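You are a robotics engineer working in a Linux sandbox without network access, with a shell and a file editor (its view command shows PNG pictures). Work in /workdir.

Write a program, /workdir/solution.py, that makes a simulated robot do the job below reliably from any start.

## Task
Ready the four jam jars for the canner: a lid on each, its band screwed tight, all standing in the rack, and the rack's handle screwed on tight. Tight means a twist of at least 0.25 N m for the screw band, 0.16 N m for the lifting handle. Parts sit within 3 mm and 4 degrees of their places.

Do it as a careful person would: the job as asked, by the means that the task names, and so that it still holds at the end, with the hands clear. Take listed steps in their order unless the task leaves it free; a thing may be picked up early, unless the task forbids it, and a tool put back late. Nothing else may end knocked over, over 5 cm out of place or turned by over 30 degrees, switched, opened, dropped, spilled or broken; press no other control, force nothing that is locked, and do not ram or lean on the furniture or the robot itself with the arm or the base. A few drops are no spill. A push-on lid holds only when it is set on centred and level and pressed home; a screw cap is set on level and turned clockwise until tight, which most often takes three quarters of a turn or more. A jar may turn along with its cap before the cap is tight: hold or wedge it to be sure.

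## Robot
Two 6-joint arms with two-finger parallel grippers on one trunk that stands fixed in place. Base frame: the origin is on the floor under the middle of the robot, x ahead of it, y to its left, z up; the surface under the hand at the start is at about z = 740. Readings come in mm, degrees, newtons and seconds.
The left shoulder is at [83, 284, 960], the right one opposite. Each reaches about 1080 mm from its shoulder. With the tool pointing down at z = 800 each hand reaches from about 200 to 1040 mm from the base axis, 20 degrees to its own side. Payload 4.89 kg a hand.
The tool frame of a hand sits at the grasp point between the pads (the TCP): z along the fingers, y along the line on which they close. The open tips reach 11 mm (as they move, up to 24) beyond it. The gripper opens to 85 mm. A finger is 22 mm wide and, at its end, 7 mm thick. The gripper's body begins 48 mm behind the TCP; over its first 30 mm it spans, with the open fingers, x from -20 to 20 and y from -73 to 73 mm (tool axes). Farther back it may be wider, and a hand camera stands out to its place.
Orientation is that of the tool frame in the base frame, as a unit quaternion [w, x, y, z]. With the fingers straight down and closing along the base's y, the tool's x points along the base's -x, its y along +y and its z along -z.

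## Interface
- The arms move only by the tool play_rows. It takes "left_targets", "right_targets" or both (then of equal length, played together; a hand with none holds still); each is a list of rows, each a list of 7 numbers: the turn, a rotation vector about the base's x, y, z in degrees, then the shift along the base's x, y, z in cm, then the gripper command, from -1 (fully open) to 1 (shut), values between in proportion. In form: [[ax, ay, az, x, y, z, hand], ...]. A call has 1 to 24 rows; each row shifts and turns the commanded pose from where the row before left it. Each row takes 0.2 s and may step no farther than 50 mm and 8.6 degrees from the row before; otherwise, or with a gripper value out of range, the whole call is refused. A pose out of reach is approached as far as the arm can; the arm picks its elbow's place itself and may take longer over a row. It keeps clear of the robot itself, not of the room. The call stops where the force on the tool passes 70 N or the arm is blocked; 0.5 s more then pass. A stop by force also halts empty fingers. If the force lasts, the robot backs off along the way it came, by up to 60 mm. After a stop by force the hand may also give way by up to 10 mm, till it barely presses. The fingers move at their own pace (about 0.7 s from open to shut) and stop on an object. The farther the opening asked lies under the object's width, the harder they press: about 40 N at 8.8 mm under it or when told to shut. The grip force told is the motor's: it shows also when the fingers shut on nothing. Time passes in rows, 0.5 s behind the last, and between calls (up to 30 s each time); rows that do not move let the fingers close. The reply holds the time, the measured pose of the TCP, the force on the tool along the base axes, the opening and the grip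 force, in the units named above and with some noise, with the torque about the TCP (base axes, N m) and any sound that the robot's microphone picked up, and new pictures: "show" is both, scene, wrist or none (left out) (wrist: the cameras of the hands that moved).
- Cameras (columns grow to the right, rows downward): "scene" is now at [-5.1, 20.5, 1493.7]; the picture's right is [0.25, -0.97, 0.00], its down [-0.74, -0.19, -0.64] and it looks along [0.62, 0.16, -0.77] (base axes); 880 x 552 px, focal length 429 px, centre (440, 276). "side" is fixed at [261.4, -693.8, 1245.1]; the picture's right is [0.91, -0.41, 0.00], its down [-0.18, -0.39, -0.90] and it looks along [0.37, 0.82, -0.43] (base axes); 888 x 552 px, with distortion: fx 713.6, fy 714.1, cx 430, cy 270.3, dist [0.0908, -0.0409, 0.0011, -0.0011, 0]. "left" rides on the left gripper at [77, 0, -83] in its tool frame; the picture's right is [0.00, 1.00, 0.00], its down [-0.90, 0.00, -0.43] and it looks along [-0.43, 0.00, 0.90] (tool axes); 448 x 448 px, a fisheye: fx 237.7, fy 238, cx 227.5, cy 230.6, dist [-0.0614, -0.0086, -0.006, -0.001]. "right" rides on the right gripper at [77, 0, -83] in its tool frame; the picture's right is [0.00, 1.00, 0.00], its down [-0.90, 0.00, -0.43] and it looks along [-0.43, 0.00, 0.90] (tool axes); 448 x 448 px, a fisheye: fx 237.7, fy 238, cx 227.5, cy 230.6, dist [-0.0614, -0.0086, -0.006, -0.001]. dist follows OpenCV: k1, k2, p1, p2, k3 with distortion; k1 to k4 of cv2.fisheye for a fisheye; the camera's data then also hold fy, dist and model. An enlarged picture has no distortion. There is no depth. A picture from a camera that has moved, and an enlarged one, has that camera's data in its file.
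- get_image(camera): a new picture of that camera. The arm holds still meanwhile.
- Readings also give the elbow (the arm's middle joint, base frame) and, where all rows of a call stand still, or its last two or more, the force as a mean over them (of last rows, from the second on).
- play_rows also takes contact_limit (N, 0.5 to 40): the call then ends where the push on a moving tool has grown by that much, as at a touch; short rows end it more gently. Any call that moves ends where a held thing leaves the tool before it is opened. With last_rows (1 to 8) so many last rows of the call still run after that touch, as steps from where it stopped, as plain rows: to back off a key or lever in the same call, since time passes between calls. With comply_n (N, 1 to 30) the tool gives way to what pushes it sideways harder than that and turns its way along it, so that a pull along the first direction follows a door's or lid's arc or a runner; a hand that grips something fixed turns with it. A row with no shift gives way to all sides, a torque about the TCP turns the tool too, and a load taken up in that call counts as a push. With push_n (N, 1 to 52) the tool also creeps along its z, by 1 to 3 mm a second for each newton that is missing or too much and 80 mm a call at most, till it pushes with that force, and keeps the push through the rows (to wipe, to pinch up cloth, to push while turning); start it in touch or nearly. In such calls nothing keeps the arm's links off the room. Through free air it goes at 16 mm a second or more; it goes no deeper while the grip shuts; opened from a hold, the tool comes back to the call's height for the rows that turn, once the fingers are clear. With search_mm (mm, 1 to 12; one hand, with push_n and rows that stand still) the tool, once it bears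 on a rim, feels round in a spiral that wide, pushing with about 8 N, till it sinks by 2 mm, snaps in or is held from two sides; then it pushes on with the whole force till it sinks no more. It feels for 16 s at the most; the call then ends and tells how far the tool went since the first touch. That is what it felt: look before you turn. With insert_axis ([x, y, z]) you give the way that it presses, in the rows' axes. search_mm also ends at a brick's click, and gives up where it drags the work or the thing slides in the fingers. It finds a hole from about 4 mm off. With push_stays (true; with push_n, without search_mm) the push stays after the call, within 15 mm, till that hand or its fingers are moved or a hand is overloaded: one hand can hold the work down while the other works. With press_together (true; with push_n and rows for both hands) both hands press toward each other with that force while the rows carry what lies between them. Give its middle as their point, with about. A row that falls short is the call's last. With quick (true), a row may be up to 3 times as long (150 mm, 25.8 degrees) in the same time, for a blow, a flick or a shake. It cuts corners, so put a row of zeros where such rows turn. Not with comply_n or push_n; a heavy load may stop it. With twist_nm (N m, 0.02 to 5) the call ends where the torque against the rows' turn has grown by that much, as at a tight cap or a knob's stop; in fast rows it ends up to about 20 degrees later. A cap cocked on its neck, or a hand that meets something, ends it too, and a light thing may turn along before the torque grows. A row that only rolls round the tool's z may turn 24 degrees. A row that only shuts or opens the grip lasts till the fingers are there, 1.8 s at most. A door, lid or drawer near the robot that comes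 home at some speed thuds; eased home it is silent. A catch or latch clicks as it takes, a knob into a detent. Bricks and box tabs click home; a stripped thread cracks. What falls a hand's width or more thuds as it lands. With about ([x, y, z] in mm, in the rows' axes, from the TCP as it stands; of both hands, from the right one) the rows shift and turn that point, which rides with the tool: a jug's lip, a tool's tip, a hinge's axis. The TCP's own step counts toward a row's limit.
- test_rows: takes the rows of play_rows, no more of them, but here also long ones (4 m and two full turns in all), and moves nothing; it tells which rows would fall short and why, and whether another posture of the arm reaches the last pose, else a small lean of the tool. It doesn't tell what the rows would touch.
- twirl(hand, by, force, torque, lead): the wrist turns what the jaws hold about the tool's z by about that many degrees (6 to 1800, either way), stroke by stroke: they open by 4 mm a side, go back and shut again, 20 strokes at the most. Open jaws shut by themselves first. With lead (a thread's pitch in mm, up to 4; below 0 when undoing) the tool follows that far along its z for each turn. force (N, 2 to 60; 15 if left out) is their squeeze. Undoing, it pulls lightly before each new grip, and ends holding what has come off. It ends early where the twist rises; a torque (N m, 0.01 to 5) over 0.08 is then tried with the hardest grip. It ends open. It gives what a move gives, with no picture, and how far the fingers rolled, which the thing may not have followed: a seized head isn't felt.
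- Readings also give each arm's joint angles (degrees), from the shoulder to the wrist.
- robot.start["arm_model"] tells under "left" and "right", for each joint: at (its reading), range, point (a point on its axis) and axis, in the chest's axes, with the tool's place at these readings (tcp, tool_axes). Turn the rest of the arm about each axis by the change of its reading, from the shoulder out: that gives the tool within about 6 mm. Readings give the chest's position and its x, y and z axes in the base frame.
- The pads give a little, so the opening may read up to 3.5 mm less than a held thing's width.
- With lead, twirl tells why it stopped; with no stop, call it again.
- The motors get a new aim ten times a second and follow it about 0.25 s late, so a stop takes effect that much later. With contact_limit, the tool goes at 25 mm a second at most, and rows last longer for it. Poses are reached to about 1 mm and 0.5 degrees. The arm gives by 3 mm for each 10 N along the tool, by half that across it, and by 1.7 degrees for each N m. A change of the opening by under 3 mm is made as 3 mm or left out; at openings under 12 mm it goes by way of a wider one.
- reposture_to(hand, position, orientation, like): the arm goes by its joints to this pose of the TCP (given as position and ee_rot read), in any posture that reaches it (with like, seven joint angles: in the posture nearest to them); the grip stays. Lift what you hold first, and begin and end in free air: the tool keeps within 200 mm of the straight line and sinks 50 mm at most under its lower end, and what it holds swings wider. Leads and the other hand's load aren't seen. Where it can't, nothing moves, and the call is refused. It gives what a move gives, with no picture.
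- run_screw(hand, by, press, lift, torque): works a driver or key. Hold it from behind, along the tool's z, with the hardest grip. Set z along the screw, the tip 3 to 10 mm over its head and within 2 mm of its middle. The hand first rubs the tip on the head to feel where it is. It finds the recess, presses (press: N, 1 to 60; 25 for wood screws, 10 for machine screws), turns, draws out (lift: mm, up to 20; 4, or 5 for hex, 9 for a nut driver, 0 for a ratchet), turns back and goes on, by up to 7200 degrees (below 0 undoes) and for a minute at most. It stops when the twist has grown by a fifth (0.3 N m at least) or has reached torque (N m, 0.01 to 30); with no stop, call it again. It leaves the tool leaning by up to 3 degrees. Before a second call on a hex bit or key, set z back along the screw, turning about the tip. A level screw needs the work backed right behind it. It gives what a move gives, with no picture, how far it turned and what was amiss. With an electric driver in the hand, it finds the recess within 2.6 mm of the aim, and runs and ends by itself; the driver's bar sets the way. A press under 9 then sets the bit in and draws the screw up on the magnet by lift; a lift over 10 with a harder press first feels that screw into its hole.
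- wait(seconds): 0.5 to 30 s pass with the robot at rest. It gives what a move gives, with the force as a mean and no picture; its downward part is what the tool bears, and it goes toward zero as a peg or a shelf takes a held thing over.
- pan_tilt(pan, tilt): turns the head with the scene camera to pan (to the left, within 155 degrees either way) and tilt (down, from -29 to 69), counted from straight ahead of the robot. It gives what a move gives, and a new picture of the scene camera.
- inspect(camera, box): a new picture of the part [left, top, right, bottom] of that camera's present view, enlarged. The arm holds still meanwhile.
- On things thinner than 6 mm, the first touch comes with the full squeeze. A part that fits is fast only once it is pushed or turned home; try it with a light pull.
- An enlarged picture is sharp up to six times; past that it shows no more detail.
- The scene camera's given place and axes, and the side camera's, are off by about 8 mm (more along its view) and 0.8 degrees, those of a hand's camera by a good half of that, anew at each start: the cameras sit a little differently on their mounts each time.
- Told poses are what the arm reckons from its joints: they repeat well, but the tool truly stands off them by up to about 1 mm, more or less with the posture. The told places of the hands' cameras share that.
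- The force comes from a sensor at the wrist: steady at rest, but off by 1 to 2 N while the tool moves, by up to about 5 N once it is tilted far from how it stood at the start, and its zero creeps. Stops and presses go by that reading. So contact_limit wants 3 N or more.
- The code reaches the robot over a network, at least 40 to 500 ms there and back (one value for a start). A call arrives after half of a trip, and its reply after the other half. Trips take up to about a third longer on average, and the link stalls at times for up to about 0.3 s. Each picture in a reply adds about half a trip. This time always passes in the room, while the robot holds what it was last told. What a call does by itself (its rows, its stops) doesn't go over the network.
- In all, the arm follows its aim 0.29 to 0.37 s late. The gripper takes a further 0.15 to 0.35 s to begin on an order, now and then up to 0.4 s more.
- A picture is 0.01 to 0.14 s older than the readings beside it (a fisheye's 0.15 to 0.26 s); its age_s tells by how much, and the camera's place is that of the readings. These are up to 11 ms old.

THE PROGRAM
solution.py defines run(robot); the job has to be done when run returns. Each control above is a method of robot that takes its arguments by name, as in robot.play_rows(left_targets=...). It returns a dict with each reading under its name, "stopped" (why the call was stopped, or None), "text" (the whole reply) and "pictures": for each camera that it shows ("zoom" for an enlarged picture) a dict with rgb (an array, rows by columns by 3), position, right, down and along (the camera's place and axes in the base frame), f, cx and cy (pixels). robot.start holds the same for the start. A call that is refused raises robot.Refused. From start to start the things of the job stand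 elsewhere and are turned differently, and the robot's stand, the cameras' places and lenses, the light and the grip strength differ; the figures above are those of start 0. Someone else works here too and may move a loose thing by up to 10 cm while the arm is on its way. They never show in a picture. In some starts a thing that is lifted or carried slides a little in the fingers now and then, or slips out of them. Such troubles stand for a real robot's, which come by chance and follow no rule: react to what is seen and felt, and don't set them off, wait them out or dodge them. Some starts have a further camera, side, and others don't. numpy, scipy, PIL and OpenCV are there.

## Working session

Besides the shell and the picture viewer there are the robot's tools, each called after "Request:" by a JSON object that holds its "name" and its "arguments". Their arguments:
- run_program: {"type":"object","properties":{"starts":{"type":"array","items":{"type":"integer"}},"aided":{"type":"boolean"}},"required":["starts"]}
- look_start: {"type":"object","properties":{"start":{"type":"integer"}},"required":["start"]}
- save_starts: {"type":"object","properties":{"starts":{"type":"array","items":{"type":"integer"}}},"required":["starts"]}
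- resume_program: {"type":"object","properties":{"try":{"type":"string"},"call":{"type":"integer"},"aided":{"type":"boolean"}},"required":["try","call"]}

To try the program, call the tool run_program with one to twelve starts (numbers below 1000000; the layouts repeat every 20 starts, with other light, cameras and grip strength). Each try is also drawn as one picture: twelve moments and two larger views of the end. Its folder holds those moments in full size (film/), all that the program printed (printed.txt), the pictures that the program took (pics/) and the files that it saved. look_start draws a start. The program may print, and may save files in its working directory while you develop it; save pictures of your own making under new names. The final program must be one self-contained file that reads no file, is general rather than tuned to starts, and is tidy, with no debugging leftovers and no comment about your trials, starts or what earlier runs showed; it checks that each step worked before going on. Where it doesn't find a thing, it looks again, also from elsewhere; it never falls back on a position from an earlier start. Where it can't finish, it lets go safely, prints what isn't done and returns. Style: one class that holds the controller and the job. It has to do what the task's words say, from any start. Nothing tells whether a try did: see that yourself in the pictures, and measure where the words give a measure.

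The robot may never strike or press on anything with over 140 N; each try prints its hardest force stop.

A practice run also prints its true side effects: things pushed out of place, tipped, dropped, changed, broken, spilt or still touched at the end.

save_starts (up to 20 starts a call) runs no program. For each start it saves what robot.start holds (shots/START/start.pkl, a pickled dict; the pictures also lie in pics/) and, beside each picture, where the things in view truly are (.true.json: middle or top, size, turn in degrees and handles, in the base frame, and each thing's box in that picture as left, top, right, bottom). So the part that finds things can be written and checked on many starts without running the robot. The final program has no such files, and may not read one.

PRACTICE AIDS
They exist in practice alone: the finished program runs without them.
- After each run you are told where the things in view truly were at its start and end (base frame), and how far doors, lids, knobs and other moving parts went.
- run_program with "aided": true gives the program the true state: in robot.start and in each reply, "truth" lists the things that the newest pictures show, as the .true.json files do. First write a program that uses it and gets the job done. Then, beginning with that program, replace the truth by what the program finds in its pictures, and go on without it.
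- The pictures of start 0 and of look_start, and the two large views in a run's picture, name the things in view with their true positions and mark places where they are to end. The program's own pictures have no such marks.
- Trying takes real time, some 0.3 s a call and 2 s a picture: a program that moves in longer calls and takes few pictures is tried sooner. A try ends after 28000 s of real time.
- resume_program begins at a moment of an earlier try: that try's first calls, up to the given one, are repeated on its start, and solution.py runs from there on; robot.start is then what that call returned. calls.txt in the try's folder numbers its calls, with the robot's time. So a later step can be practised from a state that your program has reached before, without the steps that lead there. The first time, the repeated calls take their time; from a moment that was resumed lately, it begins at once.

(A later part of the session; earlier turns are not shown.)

```bash
cd /workdir && cat dev/p6.py
```

```text
# ---------------------------------------------------------------- the controller and the job

SURVEYS = [{"left": [(540, 430, 1030), (760, 470, 1080)], "right": [(540, -170, 1030), (760, -130, 1080)]},
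           {"left": [(400, 330, 1000), (660, 200, 1020)], "right": [(400, -130, 1000), (640, -400, 1020)]}]
LEAST_MATCH = dict(rack=0.6, closed=0.6, banded=0.6, lidded=0.7, jar=0.65, lid=0.9, band=0.8, handle=0.5)
THREADS = {"band": Record(pitch=4.0, depth=6.0, push=10, snug=0.13, tight=0.52),
           "handle": Record(pitch=1.25, depth=3.5, push=8, snug=0.09, tight=0.34)}
NAMES = dict(rack="rack", closed="closed jar", banded="jar with a loose band", lidded="jar with a lid", jar="jar",
             lid="lid", band="band", handle="handle")
FAULTS = dict(jar="a jar has no lid", lidded="a jar has no band", banded="a band is not tight")


class Canner:
    """Drives the two arms through the job. A step that goes wrong raises RuntimeError."""

    def __init__(self, robot):
        self.robot = robot
        self.readings = dict(robot.start)
        self.opening = dict.fromkeys(HANDS, 85.0)
        self.load = dict.fromkeys(HANDS)
        self.fix = dict.fromkeys(HANDS, np.zeros(6))
        self.wood = dict.fromkeys(HANDS)
        self.room = Record(floor=np.full((1, 1), TABLE + BOARD), space=np.full((1, 1, 1), 999.0), failed=[])
        self.calibrated = self.handle_tight = False
        self.wanted = dict(rack=1, closed=0, banded=0, lidded=0, jar=4, lid=4, band=4, handle=1)
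        self.things, self.posts, self.aims = [], [], []
        self.station = None

    # ------------------------------------------------------------ moving

    def call(self, control, **arguments):
        reply = getattr(self.robot, control)(**arguments)
        self.readings.update(reply)
        return reply

    def tool(self, hand, readings=None):
        readings = readings or self.readings
        w, x, y, z = readings[hand + "_ee_rot"]
        return frame(readings[hand + "_position"], Rotation.from_quat([x, y, z, w]).as_matrix())

    def width(self, hand):
        return self.readings[hand + "_grip_width"]

    def play(self, hand, moves, **options):
        """Play moves of a turn and a shift each. True if a limit among the options ended them."""
        fingers = 1 - 2 * self.opening[hand] / 85
        rows = [[*map(float, move[:3]), *(float(mm) / 10 for mm in move[3:]), fingers] for move in moves]
        for first in range(0, len(rows), 24):
            stopped = self.call("play_rows", **{hand + "_targets": rows[first:first + 24]}, **options)["stopped"]
            load = self.load[hand]
            if load and self.width(hand) < load.grip.width - 5:
                self.load[hand] = None
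                raise RuntimeError(f"the {NAMES[load.kind]} slipped out of the {hand} hand")
            if stopped and not ("contact_limit" in options or "twist_nm" in options):
                raise RuntimeError(stopped)
            if stopped:
                return True
        return False

    def follow(self, hand, path, rest=0, **options):
        turns = Rotation.from_matrix(path.axes[1:] @ path.axes[:-1].transpose(0, 2, 1)).as_rotvec(degrees=True)
        moves = np.hstack([turns, np.diff(path.place, axis=0)])
        return self.play(hand, np.vstack([moves, np.zeros((rest, 6))]), **options)

    def line(self, hand, goal, step, **options):
        start = self.tool(hand)
        return self.follow(hand, joined(start, blend(start, goal, step)), **options)

    def settle(self, hand, goal):
        """Take out what is left between the tool and its goal, in free air."""
        for _ in range(2):
            tool = self.tool(hand)
            if (np.linalg.norm(goal.place - tool.place) > 0.45
                    or np.linalg.norm(turn_vector(goal.axes @ tool.axes.T)) > 0.35):
                self.line(hand, goal, 8)

    def roll(self, hand, angle):
        """Turn the tool on the spot, counterclockwise as seen from above."""
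        count = int(1 + abs(angle) / 22)
        move = [*(-self.tool(hand).axes[:, 2] * angle / count), 0, 0, 0]
        self.play(hand, [move] * count + [np.zeros(6)] * 2)

    def grip(self, hand, opening):
        self.opening[hand] = min(opening, 85.0)
        self.play(hand, np.zeros((1, 6)))

    def obstacles(self, *without):
        return [thing for thing in self.things + self.posts if not any(thing is other for other in without)]

    def gaps(self, hand, tools):
        """The clearance of the hand, its load and its arm at these poses."""
        load = self.load[hand]
        points = hull(self.width(hand)) if load else hull(self.width(hand), self.opening[hand])
        if load:
            points = np.vstack([np.pad(np.vstack(rims(load)), ((0, 0), (0, 1)), constant_values=3), points])
        return clearance(hand, tools, points, self.room, self.obstacles(), self.tool(OTHER[hand]))

    def route(self, hand, goal):
        """The first way to a pose that keeps well clear of everything, or None."""
        best, best_slack = None, -12
        for path in routes(hand, self.tool(hand), goal):
            arm = posture(hand, path)
            if arm.margin.min() < -4 or np.abs(np.diff(arm.roll, prepend=arm.roll[0])).max() > 45:
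                continue
            gaps = self.gaps(hand, path)
            run = np.cumsum(np.linalg.norm(np.diff(path.place, axis=0, prepend=path.place[:1]), axis=1))
            need = np.minimum(22, np.minimum(gaps[0] + 0.3 * np.maximum(run - 50, 0),
                                             gaps[-1] + 0.3 * np.maximum(run[-1] - run - 50, 0)))
            slack = (gaps - need).min() if gaps.min() > min(2, gaps[0] - 1, gaps[-1] - 1) else -99
            if slack > best_slack:
                best, best_slack = path, slack
            if slack > -1.5:
                break
        return best

    def travel(self, hand, goal):
        path = self.route(hand, goal)
        if path is None:
            raise RuntimeError(f"the {hand} hand has no free way")
        if len(path.place) > 1:
            self.follow(hand, path, rest=2)
        if np.linalg.norm(self.tool(hand).place - goal.place) > 6:
            raise RuntimeError(f"the {hand} hand fell short")

    def hover(self, hand, tool):
        """Go to this pose, or to the nearest one above it or towards the arm that is free."""
        inward = unit((shoulder(hand) - tool.place) * [1, 1, 0])
        steps = np.array([pull * inward + lift * UP for pull in (0, 25, 50, 90, 140, -30, -70) for lift in (0, 30, 70, 130)])
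        tools = shifted(tool, steps[np.argsort(np.linalg.norm(steps, axis=1))])
        free = (self.gaps(hand, tools) > 12) & (posture(hand, tools).margin > 0)
        if not free.any():
            raise RuntimeError(f"the {hand} hand has no room to look")
        self.travel(hand, one_of(tools, np.argmax(free)))

    def park(self, hand):
        """Move a hand out of the way; the other one goes first if it stands in the way."""
        if np.linalg.norm(self.tool(hand).place - parking(hand).place) > 10:
            if self.route(hand, parking(hand)) is None:
                self.travel(OTHER[hand], parking(OTHER[hand]))
            self.travel(hand, parking(hand))

    # ------------------------------------------------------------ looking

    def all(self, *kinds):
        return [thing for thing in self.things if thing.kind in kinds]

    def carried(self, hand):
        """The pose of the hand's load in the base frame."""
        tool, load = self.tool(hand), self.load[hand]
        return pose(load.kind, tool.place + tool.axes @ load.centre, tool.axes @ load.axis)

    def picture(self, hand):
        picture = self.call("get_image", camera=hand)["pictures"][hand]
        return make_view(picture, hand, self.tool(hand), self.width(hand), self.fix[hand])

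    def zoom(self, hand, thing, behind=(), grow=14):
        """An enlarged picture of a thing; where it lies behind the other things given is left out."""
        then, now = self.tool(hand, self.robot.start), self.tool(hand)
        lens = camera(self.robot.start["pictures"][hand], then, self.fix[hand])
        if thing.kind == "rack":
            points = thing.centre + 1.45 * RACK_HALF * heading(np.arange(0, 360, 20))
        else:
            points = np.vstack(rims(thing, grow))
        pixels = project(lens, then.place + (points - now.place) @ now.axes @ then.axes.T)
        middle, half = (pixels.max(0) + pixels.min(0)) / 2, np.ptp(pixels, axis=0).max() / 2
        box = np.clip([middle - half, middle + half], 0, lens.size).astype(int)
        if np.diff(box, axis=0).min() < 30:
            raise RuntimeError(f"the {NAMES[thing.kind]} is out of sight")
        picture = self.call("inspect", camera=hand, box=box.ravel().tolist())["pictures"]["zoom"]
        return make_view(picture, hand, self.tool(hand), self.width(hand), self.fix[hand], self.wood[hand],
                         [points for other in behind for points in rims(other, 2)])

    def look(self, hand, thing):
        """Bring a thing's pose up to date from where the hand stands; one not known to be level takes two views."""
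        behind = [self.carried(hand)] if self.load[hand] else []
        if thing.kind == "rack":
            behind += [other for other in self.all(*JARS, "handle") if level_distance(other.centre, thing.centre) < 130]
        least = LEAST_MATCH[thing.kind] * (0.6 if thing.kind == "handle" and self.on_stud(thing) else 1)
        views = [self.zoom(hand, thing, behind)]
        found = locate(thing, views)
        if np.linalg.norm(found.centre - thing.centre) > 6 or found.score < least:
            found = best_of(found, locate(recognise(thing, views, as_it_is=9), views))
        if max(tilt_of(found), tilt_of(thing)) > 0.1 and not self.load[hand]:
            tool = self.tool(hand)
            asides = shifted(tool, np.outer([50, -50], tool.axes[:, 1]))
            gaps = self.gaps(hand, asides)
            if gaps.max() > 12:
                self.travel(hand, one_of(asides, np.argmax(gaps)))
                views.append(self.zoom(hand, found))
                found = best_of(locate(found, views), locate(thing, views))
        if thing.kind in ("jar", "lid", "band") and found.score < 1.3:
            other_way = flipped(found, views)
            found = other_way if other_way.score > found.score + 0.05 else found
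        if found.score < least:
            self.room.disproved.append(pose(thing.kind, thing.centre))
            raise RuntimeError(f"the {NAMES[thing.kind]} is not where it was")
        thing.centre, thing.axis = found.centre, found.axis

    def examine(self, thing):
        """Take a near look at a thing from above."""
        hand = min(HANDS, key=lambda hand: level_distance(thing.centre, shoulder(hand)))
        outward = np.degrees(np.arctan2(*(thing.centre - shoulder(hand))[1::-1]))
        self.park(OTHER[hand])
        self.opening[hand] = 85.0
        self.hover(hand, frame(thing.centre + 150 * UP - 30 * heading(outward), down(outward)))
        self.look(hand, thing)

    def fit_load(self, hand, view, guess, spread):
        """The pose of the load in the tool's frame, as the view shows it near a guess."""
        tool, load = self.tool(hand), self.load[hand]
        x, y, z = tool.axes.T
        guess = pose(load.kind, tool.place + tool.axes @ guess.centre, tool.axes @ guess.axis)
        swing = y * (0.6 if load.kind == "handle" else 1.5)
        pivot = load.grip.height * guess.axis
        ways = np.array([[*x, 0, 0, 0], [*y * 0.3, 0, 0, 0], [*z, 0, 0, 0], [*np.cross(pivot, np.radians(swing)), *swing]])
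        found = search(guess, [view], ways, spread, 0.5)
        fit = snap(found, [view], ways, (1.5, 1.0, 0.7)) if spread > 1 else found
        return pose(load.kind, (fit.centre - tool.place) @ tool.axes, fit.axis @ tool.axes, found.score)

    def look_at_load(self, hand):
        """See whether the load has slid or swung between the fingers since it was taken."""
        load, view = self.load[hand], self.zoom(hand, self.carried(hand))
        stayed = self.fit_load(hand, view, load.seen, 0.5)
        if stayed.score < 0.8 * load.seen.score:
            seen = best_of(*(self.fit_load(hand, view, load.seen, spread) for spread in (2, 4)))
            if seen.score > max(0.75 * load.seen.score, 1.25 * stayed.score):
                load.centre = load.centre + (seen.centre - load.seen.centre) * [1, 0, 1]
                load.axis, load.seen = align(load.seen.axis, seen.axis) @ load.axis, seen

    def turn_and_look(self, hand, place, take):
        """What the function takes at three rolls of the hand over a place."""
        outward = np.degrees(np.arctan2(*(place - shoulder(hand))[1::-1])) + 10 * SIDE[hand]
        way = 1 if posture(hand, self.tool(hand)).roll * SIDE[hand] < 0 else -1
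        self.hover(hand, frame(place, down(outward - 115 * way)))
        taken = [take()]
        for _ in range(2):
            self.roll(hand, 115 * way)
            taken.append(take())
        return taken

    def calibrate(self, hand, views):
        """Find how a hand's camera truly sits on its mount by rolling it over the lids."""
        lids = lids_on_posts(views)
        if not lids:
            raise RuntimeError("no lid is in sight")
        self.park(OTHER[hand])
        nearest = min(lids, key=lambda lid: level_distance(lid.centre, shoulder(hand)))
        wide, close = zip(*self.turn_and_look(hand, nearest.centre + 225 * UP,
                                              lambda: (self.picture(hand), self.zoom(hand, nearest, grow=24))))
        close += tuple(self.turn_and_look(hand, nearest.centre + 140 * UP, lambda: self.zoom(hand, nearest, grow=24)))
        groups = [lid_edges(nearest, close)] + [lid_edges(lid, wide) for lid in lids]
        if len(groups[0].edges) < 4:
            raise RuntimeError("the lid is not where it was")
        self.fix[hand] = calibrate(groups)

    def take_stock(self):
        """Look over the whole table and find every thing of the job."""
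        views, known = [], self.things
        for survey in SURVEYS:
            for hand in HANDS:
                self.park(OTHER[hand])
                self.opening[hand] = 85.0
                for place in survey[hand]:
                    views += self.turn_and_look(hand, np.array(place, float), lambda: self.picture(hand))
                self.wood[hand] = np.median([view.wood for view in views if view.hand == hand], 0)
            if not self.calibrated:
                self.room = map_room(views)
                for hand in ("right", "left"):
                    self.calibrate(hand, views)
                for view in views:
                    mount(view, self.fix[view.hand])
                self.room, self.calibrated = map_room(views), True
            self.things = identify(views, self.room, self.wanted, known)
            if not self.missing():
                break
        for whole, parts in (("banded", ("lidded", "band")), ("lidded", ("jar", "lid"))):
< truncated lines 278-421 >
...r axis in axes]

    def turn_over(self, giver, kind):
        """Pass a load that is upside down to the other hand, which puts it down the right way up."""
        taker, held, grip = OTHER[giver], self.load[giver].grip, GRIPS[kind][0]
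        shown = pose(kind, [560, 100 * SIDE[giver], 1050], heading(-120 * SIDE[giver]) + 0.55 * UP)
        gives, takes = grasps(shown, held, held.leans, ROLLS), grasps(shown, grip, [0], ROLLS + 90)
        index = np.argmax(np.minimum(posture(giver, gives).margin, 25) + np.minimum(posture(taker, takes).margin, 25)
                          - 0.02 * np.abs(posture(giver, gives).roll) - 0.02 * np.abs(posture(taker, takes).roll))
        self.travel(giver, one_of(gives, index))
        self.opening[taker] = 85.0
        self.view_point(taker, grip, one_of(takes, index))
        self.take(taker, shown, grip, 0, one_of(takes, index))
        self.back_out(giver, held)
        self.line(giver, shifted(self.tool(giver), -70 * shown.axis), 14)
        self.park(giver)
        self.put_down(taker, self.resting_places(kind))

    def set_aside(self, things):
        """Move one of the things to a free spot, where it is easier to take: upright if that can be done."""
        for examined in (False, True):
            for tilt in (0, 90):
                for thing in things:
                    if thing.kind in ("lid", "band") and tilt_of(thing) > 135:
                        hand = not tilt and self.fetch([thing], [thing])
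                        if hand:
                            return self.turn_over(hand, thing.kind)
                    goals = self.resting_places(thing.kind, thing, tilt)
                    hand = goals and (not tilt or thing.kind in JARS + ("handle",)) and self.fetch([thing], goals)
                    if hand:
                        return self.put_down(hand, goals)
            if not examined:
                self.examine(things[0])
        raise RuntimeError(f"the {NAMES[things[0].kind]} cannot be reached")

    def bring(self, things, support, goals):
        """Fetch one of the things and hold it over its goal on the support, which is looked at anew.

        Gives the hand, the goal and the tool's pose there; None if a thing had to be set aside first.
        """
        hand = self.fetch(things, goals(), support)
        if not hand:
            return self.set_aside(things)
        goal, tool = self.aim(hand, goals(), support)
        lift = 110 if support.kind == "rack" else 45
        self.hover(hand, shifted(tool, lift * UP - 48 * unit(tool.axes[:, 0] * [1, 1, 0])))
        self.look(hand, support)
        if tilt_of(support) > 5:
            raise RuntimeError("the jar does not stand upright")
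        self.look_at_load(hand)
        return hand, min(goals(), key=lambda other: level_distance(other.centre, goal.centre)), tool

    # ------------------------------------------------------------ screwing

    def twist(self, hand):
        return self.readings[hand + "_moment"][2]

    def screw(self, hand, part, grip, start, sweep):
        """Turn what the hand grips clockwise, stroke by stroke, until it is tight; it ends let go."""
        thread, turned, snug = THREADS[part.kind], 0.0, False
        while turned < 360 * thread.depth / thread.pitch + 900:
            zero, twist, first = self.twist(hand), 0.0, posture(hand, self.tool(hand)).roll
            left = sweep
            while left > 2 and twist < thread.tight:
                about = ((part.centre - self.tool(hand).place) * [1, 1, 0]).tolist()
                if snug:
                    self.play(hand, [[0, 0, -1, 0, 0, 0]] * (4 if twist < 0.5 * thread.tight else 2),
                              push_n=thread.push, about=about)
                else:
                    count = int(1 + left / 8)
                    snug = self.play(hand, [[0, 0, -left / count, 0, 0, 0]] * count, push_n=thread.push,
                                     twist_nm=thread.snug, about=about)
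                twist = self.twist(hand) - zero
                left = sweep - abs(posture(hand, self.tool(hand)).roll - first)
            self.load[hand] = None
            if twist >= thread.tight:
                return self.back_out(hand, grip)
            turned, snug = turned + sweep - left, snug and twist > 0.5 * thread.snug
            self.grip(hand, grip.width + 12)
            self.roll(hand, sweep - left)
            self.settle(hand, shifted(start, -min(turned / 360 * thread.pitch, thread.depth) * UP))
            self.shut(hand, grip)
        raise RuntimeError(f"the {part.kind} does not get tight")

    def take_to_screw(self, hand, part, support):
        """Look at a part that sits on its thread, take it where the stroke is widest, and screw it tight."""
        grip = GRIPS[part.kind][0]

        def stroke():
            upright = pose(part.kind, part.centre)
            start, sweep = widest_sweep(hand, upright, grip, self.room, self.obstacles(part, support), self.tool(OTHER[hand]))
            if sweep < 40:
                raise RuntimeError(f"there is no room to turn the {part.kind}")
            return start, sweep

        self.opening[hand] = 85.0
        self.view_point(hand, grip, stroke()[0])
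        self.look(hand, part)
        start, sweep = stroke()
        self.close_on(hand, grip, start)
        self.screw(hand, part, grip, start, sweep)

    # ------------------------------------------------------------ the steps of the job

    def choose_station(self, others):
        """Find a free spot at which both hands can work on a jar; the last one if it still serves."""
        for spot in ([] if self.station is None else [self.station]) + free_spots(self.room, others):
            if (all(level_distance(spot, other.centre) > 100 for other in others)
                    and plan_hold(pose("jar", spot + 41 * UP), self.room, others)):
                self.station = spot
                return
        raise RuntimeError("there is no room to work on a jar")

    def to_station(self, jars):
        """Stand one of the jars at the station."""
        self.choose_station(self.obstacles(*jars) if len(jars) == 1 else self.obstacles())
        goal = pose(jars[0].kind, self.station + 41 * UP)
        hand = self.fetch(jars, [goal])
        if hand:
            self.put_down(hand, [goal])
        else:
            self.set_aside(jars)

    def put_on(self, jar, kind, height, becomes):
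        """Set a lid or a band on the jar."""
        parts = self.all(kind)
        parts = [part for part in parts if np.linalg.norm(part.centre - jar.centre - height * UP) < 35] or parts
        brought = self.bring(parts, jar, lambda: [pose(kind, jar.centre + height * UP)])
        if not brought:
            return
        hand, goal, tool = brought
        self.lower(hand, goal, tool, 12 if kind == "lid" else 18, 2)
        self.leave(hand, goal)
        offset = goal.centre - jar.centre - height * UP
        if np.hypot(*offset[:2]) < 2.5 and -3.5 < offset[2] < 2.2 and tilt_of(goal) < 3.5:
            self.things = [thing for thing in self.things if thing is not goal]
            self.recount([jar.kind, kind], [becomes])
            jar.kind = becomes

    def tighten(self, jar):
        """One hand holds the jar from the side while the other screws its band down."""
        stood = jar.centre.copy()
        hold = plan_hold(pose("jar", stood), self.room, self.obstacles(jar))
        if not hold:
            return self.to_station([jar])
        holder, worker = hold.hand, OTHER[hold.hand]
        self.park(worker)
        self.opening[holder] = 85.0
        self.view_point(holder, HOLD, hold.tool)
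        self.look(holder, jar)
        if np.linalg.norm(jar.centre - stood) > 6:
            return
        self.close_on(holder, HOLD, shifted(hold.tool, jar.centre - stood))
        band = pose("band", jar.centre + BAND_REST * UP)
        self.take_to_screw(worker, band, jar)
        self.opening[worker] = 85.0
        self.hover(worker, shifted(self.tool(worker), 65 * UP))
        band.centre[2] = jar.centre[2] + BAND_SEAT
        self.look(worker, band)
        self.back_out(holder, HOLD)
        if band.centre[2] > jar.centre[2] + BAND_SEAT + 3 or tilt_of(band) > 4:
            raise RuntimeError("the band is stuck before its seat")
        self.recount(["banded"], ["closed"])
        jar.kind = "closed"
        jar.centre[:2] = band.centre[:2]

    def racked(self, jar):
        return tilt_of(jar) < 12 and any(
            np.linalg.norm(ring_places(rack) - jar.centre, axis=1).min() < 12 for rack in self.all("rack"))

    def to_rack(self, jars, rack):
        def goals():
            return [pose("closed", place) for place in ring_places(rack)
                    if not any(self.racked(jar) and level_distance(jar.centre, place) < 30 for jar in self.all("closed"))]

        brought = self.bring(jars, rack, goals)
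        if brought:
            hand, goal, tool = brought
            if self.lower(hand, goal, tool, 36, 6) > 10:
                raise RuntimeError("the jar does not go into its ring")
            self.leave(hand, goal)

    def on_stud(self, handle):
        return tilt_of(handle) < 12 and any(level_distance(handle.centre, rack.centre) < 15 for rack in self.all("rack"))

    def find_stud(self, hand, handle, start):
        """Lower the handle onto the stud; where it lands on top, lift it and try a little aside."""
        above = 20
        for aside in np.vstack([0 * UP, 1.5 * heading(np.arange(0, 360, 60)), 3 * heading(np.arange(30, 390, 60))]):
            if self.lower(hand, pose("handle", handle.centre + aside), start, above, 3) < 4:
                return
            self.line(hand, shifted(self.tool(hand), 4 * UP), 4)
            above = 13
        raise RuntimeError("the handle does not go onto the stud")

    def fit_handle(self, handle, rack):
        """Set the handle on the rack's stud and screw it tight."""
        grip = GRIPS["handle"][0]
        if tilt_of(handle) > 12:
            return self.set_aside([handle])
        if self.on_stud(handle):
            hand = min(HANDS, key=lambda hand: level_distance(rack.centre, shoulder(hand)))
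            self.park(OTHER[hand])
            self.take_to_screw(hand, handle, rack)
        else:
            brought = self.bring([handle], rack, lambda: [pose("handle", rack.centre + HANDLE_REST * UP)])
            if not brought:
                return
            hand, handle, _ = brought
            start, sweep = widest_sweep(hand, handle, grip, self.room, self.obstacles(), self.tool(OTHER[hand]))
            if sweep < 40:
                raise RuntimeError("there is no room to turn the handle")
            self.find_stud(hand, handle, start)
            self.things.append(handle)
            self.screw(hand, handle, grip, start, sweep)
        self.opening[hand] = 85.0
        self.hover(hand, shifted(self.tool(hand), 65 * UP))
        handle.centre[2] = rack.centre[2] + HANDLE_SEAT
        self.look(hand, handle)
        if not self.on_stud(handle) or abs(handle.centre[2] - rack.centre[2] - HANDLE_SEAT) > 5:
            raise RuntimeError("the handle is not on its seat")
        self.handle_tight = True

    def step(self):
        """Do the next thing that the job needs; False when nothing is left that can be done."""
        rack, handles, self.aims = next(iter(self.all("rack")), None), self.all("handle"), []
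        on_rack = [thing for thing in self.all("jar", "handle", "band", "lid") if rack
                   and min(distance_to(rack, points).min() for points in rims(thing)) < 6
                   and not (thing.kind == "handle" and self.on_stud(thing))]
        loose = [jar for jar in self.all("closed") if not self.racked(jar)]
        ready = [jar for jar in self.all("jar") if self.station is not None
                 and level_distance(jar.centre, self.station) < 25 and tilt_of(jar) < 10]
        if self.station is None:
            self.choose_station(self.obstacles())
        elif on_rack:
            self.set_aside(on_rack)
        elif loose and rack:
            self.to_rack(loose, rack)
        elif self.all("banded"):
            self.tighten(self.all("banded")[0])
        elif self.all("lidded") and self.all("band"):
            self.put_on(self.all("lidded")[0], "band", BAND_REST, "banded")
        elif ready and self.all("lid"):
            self.put_on(ready[0], "lid", LID_SEAT, "lidded")
        elif self.all("jar") and self.all("lid"):
            self.to_station(self.all("jar"))
        elif handles and rack and not self.handle_tight:
            self.fit_handle(handles[0], rack)
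        else:
            return False
        return True

    def let_go(self, hand):
        """Put down or release whatever the hand has, and draw it back."""
        load, tool = self.load[hand], self.tool(hand)
        if load:
            self.line(hand, shifted(tool, 30 * UP), 9)
            tilt = 90 * round(angle_between(load.stood, UP) / 90)
            self.put_down(hand, self.resting_places(load.kind) + self.resting_places(load.kind, tilt=tilt) * bool(tilt))
        elif tool.place[2] < TABLE + 170:
            self.grip(hand, max(self.opening[hand], self.width(hand) + 12))
            self.line(hand, shifted(tool, -60 * tool.axes[:, 2]), 10, contact_limit=15)

    def clear_hands(self):
        for action in (self.let_go, self.park):
            for hand in sorted(HANDS, key=lambda hand: self.tool(hand).axes[2, 2]):
                action(hand)

    def undone(self):
        notes = [fault for kind, fault in FAULTS.items() for _ in range(self.wanted[kind])]
        count = sum(self.racked(jar) for jar in self.all("closed"))
        notes += [f"only {count} of the jars stand closed in the rack"] * (count < 4)
        return notes + ["the handle is not screwed on"] * (not self.handle_tight)

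    def go_on(self):
        """Take step after step, as long as they bring the job forward."""
        idle, before = 0, self.undone()
        while self.step():
            idle, before = (idle + 1) * (self.undone() == before), self.undone()
            if idle > 7:
                raise RuntimeError("the work does not get on")

    def work(self):
        """Do the job; after a trouble, free the hands, look the table over and go on."""
        for attempt in range(12):
            try:
                if attempt:
                    self.clear_hands()
                self.take_stock()
                self.go_on()
                if not self.undone() or self.missing():
                    break
            except (RuntimeError, self.robot.Refused) as trouble:
                print("Trouble:", trouble)
                self.room.failed += self.aims
        try:
            self.clear_hands()
        except (RuntimeError, self.robot.Refused) as trouble:
            print("Trouble:", trouble)
        print("Not done: " + "; ".join(self.undone()) if self.undone() else "The jars are ready for the canner.")


def run(robot):
    Canner(robot).work()
```

```bash
cd /workdir && sed -n 276,424p dev/p6.py
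```

```text
                break
        for whole, parts in (("banded", ("lidded", "band")), ("lidded", ("jar", "lid"))):
            if whole in self.missing():
                self.recount([whole], parts)
                self.things = identify(views, self.room, self.wanted, self.things)
        self.posts = self.posts or [pose("post", [*lid.centre[:2], TABLE + 26]) for lid in self.all("lid")
                                    if 20 < lid.centre[2] - TABLE < 40]

    def missing(self):
        return [kind for kind, count in self.wanted.items() if len(self.all(kind)) < count]

    def recount(self, old, new):
        for kind in old:
            self.wanted[kind] -= 1
        for kind in new:
            self.wanted[kind] += 1

    # ------------------------------------------------------------ picking and placing

    def plan(self, thing, goals, support=None, hands=HANDS):
        """The best hand and grasp with which the thing can be picked up and put on one of the goals."""
        plans = []
        for hand in hands:
            now = self.tool(hand)
            for rank, grip in enumerate(GRIPS[thing.kind][:1 if support and thing.kind == "handle" else None]):
                tools, worth = rate(hand, thing, grip, self.room, self.obstacles(thing, support))
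                if worth.max() < 0:
                    continue
                worth -= 0.012 * np.abs(posture(hand, tools).roll - posture(hand, now).roll).reshape(worth.shape)
                puts = np.max([rate(hand, goal, grip, self.room, self.obstacles(thing, support))[1] for goal in goals], (0, 2))
                total = np.where((worth > 0) & (puts[:, None] > 0), worth + 0.5 * puts[:, None], -1)
                index = np.argmax(total)
                if total.max() > 0:
                    plans.append(Record(thing=thing, hand=hand, grip=grip, lean=grip.leans[index // len(ROLLS)],
                                        tool=one_of(tools, index),
                                        worth=total.max() - 9 * min(rank, 1) - 0.004 * level_distance(thing.centre, shoulder(hand))))
        return max(plans, key=lambda plan: plan.worth, default=None)

    def close_on(self, hand, grip, tool):
        """Feel the way in with open fingers and shut them on a thing of the grip's width."""
        self.opening[hand] = grip.width + 14
        before = shifted(tool, -grip.back * tool.axes[:, 2])
        self.travel(hand, before)
        self.settle(hand, before)
        if self.line(hand, tool, 5, contact_limit=6) and np.linalg.norm(self.tool(hand).place - tool.place) > 2:
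            raise RuntimeError(f"the {hand} hand met something on its way in")
        self.settle(hand, tool)
        self.shut(hand, grip)

    def shut(self, hand, grip):
        self.grip(hand, grip.shut)
        if not -3.5 < self.width(hand) - grip.width < 2.5:
            raise RuntimeError(f"the {hand} hand closed to {self.width(hand)} mm, not {grip.width}")

    def back_out(self, hand, grip):
        """Open the fingers and draw them out from round the thing."""
        self.load[hand] = None
        self.grip(hand, grip.width + 12)
        tool = self.tool(hand)
        self.line(hand, shifted(tool, -grip.back * tool.axes[:, 2]), 14)

    def view_point(self, hand, grip, tool):
        self.aims.append(tool)
        self.hover(hand, shifted(tool, -(grip.back + 65) * tool.axes[:, 2]))

    def take(self, hand, thing, grip, lean, tool):
        """Close the hand on a thing, which then is its load."""
        self.close_on(hand, grip, tool)
        tool = self.tool(hand)
        self.things = [other for other in self.things if other is not thing]
        load = pose(thing.kind, (thing.centre - tool.place) @ tool.axes * [1, 0, 1], thing.axis @ tool.axes * [1, 0, 1])
        load.grip, load.stood = Record(**{**vars(grip), "leans": np.array([lean])}), thing.axis
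        self.load[hand] = load
        load.seen = self.fit_load(hand, self.zoom(hand, self.carried(hand)), load, 1.2)

    def fetch(self, things, goals, support=None):
        """Pick up one of the things so that it can go on a goal; the hand that has it, or None."""
        plans = [self.plan(thing, goals, support) for thing in things]
        plan = max(filter(None, plans), key=lambda plan: plan.worth, default=None)
        if not plan:
            return None
        hand, thing = plan.hand, plan.thing
        self.park(OTHER[hand])
        self.opening[hand] = 85.0
        for _ in range(3):
            self.view_point(hand, plan.grip, plan.tool)
            self.look(hand, thing)
            seen_from, plan = plan.tool, self.plan(thing, goals, support, [hand])
            if not plan:
                return None
            if (np.linalg.norm(plan.tool.place - seen_from.place) < 15
                    and np.linalg.norm(turn_vector(plan.tool.axes @ seen_from.axes.T)) < 50):
                break
        self.take(hand, thing, plan.grip, plan.lean, plan.tool)
        self.line(hand, shifted(self.tool(hand), 35 * UP), 9)
        return hand

    def aim(self, hand, goals, support=None):
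        """The goal that the load can best be put on, and the tool's pose there."""
        for drop in (0, 4, 12):
            options = []
            for goal in goals:
                raised = pose(goal.kind, goal.centre + drop * UP, goal.axis)
                tools, worth = rate(hand, raised, self.load[hand].grip, self.room, self.obstacles(support))
                worth = worth[0] - 0.012 * np.abs(posture(hand, tools).roll - posture(hand, self.tool(hand)).roll)
                options.append((worth.max(), goal, one_of(tools, np.argmax(worth))))
            worth, goal, tool = max(options, key=lambda option: option[0], default=(-1, None, None))
            if worth > 0:
                return goal, tool
        raise RuntimeError(f"there is no room to put the {NAMES[self.load[hand].kind]} down")

    def lower(self, hand, goal, tool, above, past):
        """Lower the load onto its goal until it touches; how far above the goal that was."""
        load = self.load[hand]
        axes = align(tool.axes @ load.axis, goal.axis) @ tool.axes
        seat = frame(goal.centre - axes @ load.centre, axes)
        self.travel(hand, shifted(seat, above * UP))
        self.settle(hand, shifted(seat, above * UP))
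        self.line(hand, shifted(seat, -past * UP), 2.5, contact_limit=7 if load.kind in JARS else 4)
        return self.tool(hand).place[2] - seat.place[2]

    def leave(self, hand, goal):
        """Let go of the load at its goal and see how it has come to rest."""
        grip = self.load[hand].grip
        self.things.append(goal)
        self.back_out(hand, grip)
        self.opening[hand] = 85.0
        self.hover(hand, shifted(self.tool(hand), -65 * self.tool(hand).axes[:, 2]))
        self.look(hand, goal)

    def put_down(self, hand, goals):
        """Put the load on the table at one of the goals."""
        goal, tool = self.aim(hand, goals)
        if goal.kind in ("handle", "lid", "band"):
            self.hover(hand, shifted(tool, 40 * UP))
            self.look_at_load(hand)
        self.lower(hand, goal, tool, 25, 12)
        self.leave(hand, goal)

    def resting_places(self, kind, without=None, tilt=0):
        """Poses for a thing on free spots of the table, away from the station."""
        spots = free_spots(self.room, self.obstacles(without))
        if self.station is not None:
            spots.sort(key=lambda spot: -min(level_distance(spot, self.station), 170))
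        axes = heading(np.arange(0, 360, 90)) if tilt == 90 else [UP * np.cos(np.radians(tilt))]
        return [pose(kind, spot + lowest(kind, axis) * UP, axis) for spot in spots[:4 // len(axes)] for axis in axes]

    def turn_over(self, giver, kind):
        """Pass a load that is upside down to the other hand, which puts it down the right way up."""
```

```bash
cd /workdir && cat dev/hook.py; cat dev/build.sh; cat dev/sub.py
```

```text
# ---- dev hook
import time as _time, pickle as _pickle, traceback as _tb
np.set_printoptions(precision=1, suppress=True, linewidth=220)
_K={'jam jar':JARS,'jar lid':('lid',),'screw band':('band',),'lifting handle':('handle',),'canning rack':('rack',)}
_META=[]; _N=[0]; _CALLS=[]; _LIMIT=2100
def _d(t): return '%s%s t%.0f s%.2f'%(t.kind,t.centre,angle_between(t.axis,UP) if t.kind!='rack' else 0,t.score)
def _err(c,t):
    T=[x for x in c.readings.get('truth',[]) if t.kind in _K.get(x['name'],())]
    if not T: return ''
    x=min(T,key=lambda x:np.linalg.norm(np.array(x['centre'])-t.centre))
    return ' ERR%s/t%s'%(t.centre-x['centre']+16*UP*(t.kind=='rack'),x.get('tilt'))
def _p(c,*a): print('%4.0f #%d'%(c.readings['clock'],_N[0]),*a,flush=True)
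def _wrap(name,after=None,before=None):
    f=getattr(Canner,name)
    def g(c,*a,**k):
        if before: before(c,*a,**k)
        r=f(c,*a,**k)
        if after: after(c,r,*a,**k)
        return r
    setattr(Canner,name,g)
def _call(c,r,control,**k):
    _N[0]+=1
    _CALLS.append((control,{a:(np.float32(b) if 'targets' in a else b) for a,b in k.items()},{a:b for a,b in r.items() if a not in ('pictures','text','truth')}))
    if c.readings['clock']>_LIMIT: raise TimeoutError('dev limit')
    if r.get('stopped') and 'asked' not in r['stopped']: _p(c,'   STOP',r['stopped'][:230])
    for l in r['text'].split('\n'):
        if 'sound' in l or 'heard' in l or 'thud' in l: _p(c,'   SOUND',l[:160])
_wrap('call',_call)
_loc=locate; _S=[]
def locate(t,v):
    r=_loc(t,v); _S.append(r); return r
def _look(c,r,h,t): _p(c,'  look',h[0],_d(_S[-1]),'d',t.centre-c._b,'n%d'%len(_S),_err(c,t))
def _blook(c,h,t): c._b=t.centre.copy(); _S.clear()
_wrap('look',_look,_blook)
def _zoom(c,v,h,t,behind=(),grow=14):
    _META.append(dict(n=_N[0],hand=h,thing=vars(t).copy(),tool=vars(c.tool(h)),width=c.width(h),fix=c.fix[h],wood=c.wood[h],behind=[vars(b).copy() for b in behind],pic={k:x for k,x in c.readings['pictures']['zoom'].items() if k!='rgb'},truth=c.readings.get('truth')))
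_wrap('zoom',_zoom)
_L=[]
_wrap('fit_load',lambda c,r,*a:_L.append(r))
def _bl(c,h): _L.clear(); c._e=c.carried(h); c._s=c.load[h].seen
def _terr(c,h,t):
    T=[x for x in c.readings.get('truth',[]) if t.kind in _K.get(x['name'],())]
    if not T: return ''
    x=min(T,key=lambda x:np.linalg.norm(np.array(x['centre'])-t.centre))
    return ' TRUE%s/t%s'%((x['centre']-t.centre)@c.tool(h).axes,x.get('tilt'))
def _al(c,r,h):
    f=c.load[h].seen if c.load[h].seen is not c._s else _L[0]
    _p(c,'  load',h[0],f.kind,'slide',f.centre-c._s.centre,'%.1fdeg s%.2f/%.2f'%(angle_between(f.axis,c._s.axis),c._s.score,f.score),'USED' if c.load[h].seen is f else '',['%.2f'%x.score for x in _L],_terr(c,h,c._e))
_wrap('look_at_load',_al,_bl)
_wrap('take',lambda c,r,h,*a:_p(c,'  ref',c.load[h].seen.centre-c.load[h].centre,'%.1fdeg s%.2f'%(angle_between(c.load[h].seen.axis,c.load[h].axis),c.load[h].seen.score),_terr(c,h,c.carried(h))))
_wrap('lower',lambda c,r,h,g,*a:_p(c,'  lower',h[0],g.kind,'%.1f'%r,'F',c.readings[h+'_wrist_force'],'touch' if c.readings['stopped'] else 'NO TOUCH'))
_wrap('close_on',lambda c,r,h,g,t:_p(c,'  grip',h[0],'w',c.width(h),'tilt %.0f'%angle_between(t.axes[:,2],-UP),'off',(c.tool(h).place-t.place)@t.axes,'F',c.readings[h+'_wrist_force']))
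_wrap('calibrate',lambda c,r,h,v:_p(c,'calib',h,c.fix[h].round(2).tolist()))
_wrap('take_stock',lambda c,r:_p(c,'stock','missing',c.missing(),'\n     '+'\n     '.join(_d(t) for t in c.things)))
for _n in ('to_station','put_on','tighten','to_rack','fit_handle','set_aside','turn_over','examine'):
    _wrap(_n,None,lambda c,*a,_n=_n:_p(c,_n.upper(),a[1] if _n=='put_on' else ''))
def _play(c,r,h,m,**k):
    if 'push_n' in k: _p(c,'    turn %.0f'%sum(x[2] for x in m),'roll %.0f'%posture(h,c.tool(h)).roll,'M',c.twist(h),'p',c.tool(h).place,'F',c.readings[h+'_wrist_force'],'stop' if r else '')
_wrap('play',_play)
_step=Canner.step
def _st(c):
    try: return _step(c)
    except RuntimeError as e:
        _p(c,'RAISED',[(x.name,x.lineno) for x in _tb.extract_tb(e.__traceback__) if x.name not in('g','_st')],[_d(s) for s in _S]); raise
Canner.step=_st
import builtins as _b
_LOG=open('log.txt','w')
def print(*a,**k):
    _b.print(*a,file=_LOG,flush=True)
    s=' '.join(map(str,a))
    if s.startswith(('Trouble','Not done','The jars','real')): _b.print(s[:160],flush=True)
def run(robot):
    c=Canner(robot); t0=_time.time()
    try: c.work()
    except TimeoutError: print('Not done: dev limit')
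    finally:
        import resource
        _pickle.dump(_META,open('meta.pkl','wb')); _pickle.dump(dict(calls=_CALLS,room=c.room),open('calls.pkl','wb'))
        print('real %.0f s, cpu %.0f, clock %.0f, MB %.0f'%(_time.time()-t0,_time.process_time(),c.readings['clock'],resource.getrusage(0).ru_maxrss/1e3))
#!/bin/bash
cd /workdir/dev; (for i in 0 1 2 3 4 5 6; do cat p$i.py; [ $i -lt 6 ] && echo; done; [ "$1" = dev ] && cat hook.py) | python3 -c "
import sys,re
s=sys.stdin.read(); s=re.sub(r'\n{4,}','\n\n\n',s); s=re.sub(r'\n+(# -{20,})',r'\n\n\n\1',s); sys.stdout.write(s.rstrip()+'\n')" > ../solution.py; python3 -m py_compile ../solution.py && wc -l ../solution.py
def sub(f,a,b):
    f='/workdir/dev/'+f+'.py'; s=open(f).read(); assert s.count(a)==1,(f,a,s.count(a)); open(f,'w').write(s.replace(a,b))
```

```bash
cd /workdir && cat dev/p0.py dev/p1.py dev/p2.py
```

```text
"""Ready four jam jars for the canner with two arms.

Each jar is stood on a free spot of the table, gets its lid and its band, is held by one hand
while the other screws the band tight, and is then stood in the rack. The rack's handle goes on
last. Everything is found with the hand cameras. Lengths are in mm, angles in degrees.
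"""
from types import SimpleNamespace as Record

import cv2
import numpy as np
from scipy import ndimage
from scipy.optimize import least_squares
from scipy.spatial.transform import Rotation

TABLE = 740.0                       # height of the table top
BOARD = 9.0                         # thickness of the boards on it
UP = np.array([0.0, 0.0, 1.0])
DOWN = np.diag([-1.0, 1.0, -1.0])   # the tool with its fingers straight down
CAMERA = np.array([77, 0, -83.0])   # where a hand's camera rides in its tool frame
HANDS = ("left", "right")
OTHER = {"left": "right", "right": "left"}
SIDE = {"left": 1, "right": -1}


# ---------------------------------------------------------------- geometry

def unit(v):
    v = np.asarray(v, float)
    return v / (np.linalg.norm(v, axis=-1, keepdims=True) + 1e-12)


def turn(vector):
    """The matrix of a rotation vector."""
    return Rotation.from_rotvec(vector, degrees=True).as_matrix()


def turn_vector(matrix):
    return Rotation.from_matrix(matrix).as_rotvec(degrees=True)


def angle_between(a, b):
    return np.degrees(np.arccos(np.clip(np.sum(unit(a) * unit(b), -1), -1, 1)))


def wrap(angle):
    return (angle + 180) % 360 - 180


def heading(angle):
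    """Level unit vectors at these angles from the base's x."""
    a = np.radians(angle)
    return np.stack([np.cos(a), np.sin(a), np.zeros_like(a)], -1)


def across(axis):
    """Two unit vectors that make a right-handed frame with the axis; the first is level."""
    first = unit(np.cross(UP, axis) + [1e-6, 0, 0])
    return first, np.cross(axis, first)


def align(a, b):
    """The shortest rotation that takes direction a to direction b."""
    return turn(unit(np.cross(a, b)) * angle_between(a, b))


def down(yaw):
    return turn(UP * yaw) @ DOWN


def frame(place, axes):
    """One or many poses of a tool."""
    place = np.array(place, float)
    return Record(place=place, axes=np.broadcast_to(axes, place.shape + (3,)))


def shifted(tool, step):
    return frame(tool.place + step, tool.axes)


def dot(a, b):
    return np.sum(a * b, -1)


def ramp(value, low, high):
    return np.clip((value - low) / (high - low), 0, 1)


def level_distance(a, b):
    return np.linalg.norm(np.asarray(a)[..., :2] - np.asarray(b)[..., :2], axis=-1)


# ---------------------------------------------------------------- the gripper's shape

def tip_reach(width):
    """How far the fingertips stand beyond the TCP at this opening."""
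    return np.sqrt(57.15 ** 2 - (width / 2 - 5.4) ** 2) - 32.4


def gripper_boxes(width):
    """The hand as boxes (low corner, high corner) in its tool frame, fingers first."""
    tip, half = tip_reach(width), width / 2
    boxes = []
    for side in (-1, 1):
        for x, inner, outer, z0, z1 in ((11, half, half + 8, tip - 6, tip),
                                        (11, half, half + 15, tip - 39, tip - 6),
                                        (14, half + 4, half + 34, tip - 62, tip - 39)):
            y0, y1 = sorted((side * inner, side * outer))
            boxes.append(((-x, y0, z0), (x, y1, z1)))
    boxes += [((-19, -72, -96), (19, 72, -48)), ((-38, -38, -200), (38, 38, -96)),
              ((-56, -16, -126), (-33, 16, -88)), ((38, -7, -133), (70, 7, -108)), ((64, -16, -122), (101, 16, -87))]
    return np.array(boxes, float)


def box_points(box, spacing):
    """Points on the faces of a box, its corners among them."""
    lines = [np.linspace(low, high, 2 + int((high - low) / spacing)) for low, high in box.T]
    points = np.stack(np.meshgrid(*lines), -1).reshape(-1, 3)
    return points[((points == box[0]) | (points == box[1])).any(1)]


# ---------------------------------------------------------------- pictures

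def project(view, points):
    """Pixel columns and rows of points of the base frame."""
    v = (points - view.place) @ view.axes.T
    x, y, z = v[..., 0], v[..., 1], v[..., 2]
    if view.dist is None:
        scale = 1 / np.maximum(z, 1.0)
    else:
        radius = np.hypot(x, y) + 1e-9
        theta = np.minimum(np.arctan2(radius, z), 1.3)
        k, t = view.dist, theta * theta
        scale = theta * (1 + t * (k[0] + t * (k[1] + t * (k[2] + t * k[3])))) / radius
    return np.stack([x * scale, y * scale], -1) * view.focal + view.centre


def sample(image, pixels):
    """The image's values at these pixels; zero outside."""
    flat = pixels.reshape(-1, 2).astype(np.float32)
    count = len(flat)
    flat = np.concatenate([flat, np.zeros((-count % 512, 2), np.float32)]).reshape(-1, 512, 2)
    values = cv2.remap(image, flat, None, cv2.INTER_LINEAR, borderMode=cv2.BORDER_CONSTANT)
    return values.reshape(-1, *image.shape[2:])[:count].reshape(pixels.shape[:-1] + image.shape[2:])


def mount(view, fix):
    """Correct the told place and axes of a view's camera by a turn and a shift in its own frame."""
    view.axes = turn(fix[:3]).T @ view.told_axes
    view.place = view.told_place + fix[3:] @ view.told_axes


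def camera(picture, tool, fix):
    """The geometry of a picture; its place is reckoned from the tool's, so that the two agree."""
    u, _, vt = np.linalg.svd(np.array([picture["right"], picture["down"], picture["along"]], float))
    view = Record(told_axes=u @ vt, told_place=tool.place + tool.axes @ CAMERA, size=picture["rgb"].shape[1::-1],
                  focal=np.array([picture["f"], picture.get("fy", picture["f"])]),
                  centre=np.array([picture["cx"], picture["cy"]]) - 0.5,
                  dist=np.array(picture["dist"]) if picture.get("model") == "fisheye" else None)
    mount(view, fix)
    return view


def make_view(picture, hand, tool, width, fix, wood=None, covers=()):
    """A hand camera's picture with its geometry, the part not covered by anything, and its colours."""
    view = camera(picture, tool, fix)
    view.hand, view.edges = hand, {}
    rgb = picture["rgb"].astype(np.float32)
    free = np.ones(rgb.shape[:2], np.uint8)
    if view.dist is not None:
        rows, columns = np.indices(free.shape)
        free[np.hypot(columns - view.centre[0], rows - view.centre[1]) > 0.93 * view.focal[0]] = 0
    covers = list(covers)
    for box in gripper_boxes(width)[:7] + np.array([[-1.5], [1.5]]):
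        cuts = np.linspace(box[0, 1], box[1, 1], 2 + int((box[1, 1] - box[0, 1]) // 20))
        for box[0, 1], box[1, 1] in zip(cuts, cuts[1:]):
            covers.append(tool.place + box_points(box, 1000) @ tool.axes.T)
    for points in covers:
        pixels = np.clip(project(view, points), -9000, 9000)
        cv2.fillConvexPoly(free, cv2.convexHull(pixels.astype(np.int32)), 0)
    view.free = free.astype(np.float32)
    grain = max(0.7, view.focal[0] / 900)
    view.smooth = cv2.GaussianBlur(rgb, (0, 0), grain)
    light = np.log(view.smooth + 8)
    view.tones = np.dstack([light.mean(2), light[..., 0] - light[..., 2],
                            2 * light[..., 1] - light[..., 0] - light[..., 2]])
    if wood is None:
        tones = view.tones[free > 0]
        tones = tones[(tones[:, 1] > 0.2) & (np.abs(tones[:, 2]) < 0.2)]
        wood = np.median(tones[tones[:, 0] >= np.median(tones[:, 0])], 0) if len(tones) else np.zeros(3)
    view.wood = wood
    bright, warm, hue = np.moveaxis(view.tones - wood.astype(np.float32), -1, 0)
    red, gold = ramp(-hue, 0.10, 0.30), ramp(hue, 0.05, 0.17) * ramp(warm, -0.25, -0.1)
    grey = ramp(-warm, 0.14, 0.26) * (1 - red) * (1 - gold)
    planes = dict(red=red, gold=gold, grey=grey, red_or_grey=np.maximum(red, grey), red_or_gold=np.maximum(red, gold),
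                  white=grey * ramp(bright, -0.25, 0.05), dark=grey * ramp(-bright, 0.3, 0.65),
                  wood=(1 - red) * (1 - gold) * (1 - grey) * ramp(bright, -1.3, -0.9),
                  pale=ramp(-warm, -0.2, 0.03))
    view.colours = {name: (255 * plane * view.free).astype(np.uint8) for name, plane in planes.items()}
    return view


def cropped(view, point, radius):
    """The part of a view that shows what is within the radius of a point."""
    pixels = project(view, point + radius * heading(np.arange(0, 360, 30))[:, :2] @ view.axes[:2])
    low, high = np.clip([pixels.min(0), pixels.max(0)], 0, view.size).astype(int)
    part = np.s_[low[1]:high[1], low[0]:high[0]]
    return Record(place=view.place, axes=view.axes, focal=view.focal, centre=view.centre - low, dist=view.dist, edges={},
                  free=view.free[part], tones=view.tones[part],
                  colours={name: plane[part] for name, plane in view.colours.items()})


def vote(views, colour, points):
    """The share of the views that show this colour at each point; near views count for more."""
    total, weight = 0.0, 1e-9
    for view in views:
        pixels = project(view, points)
        nearness = (300 / np.linalg.norm(points - view.place, axis=-1)) ** 2
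        total = total + nearness * sample(view.colours[colour], pixels) / 255
        weight = weight + nearness * sample(view.free, pixels)
    return total / (weight + 0.15)
```

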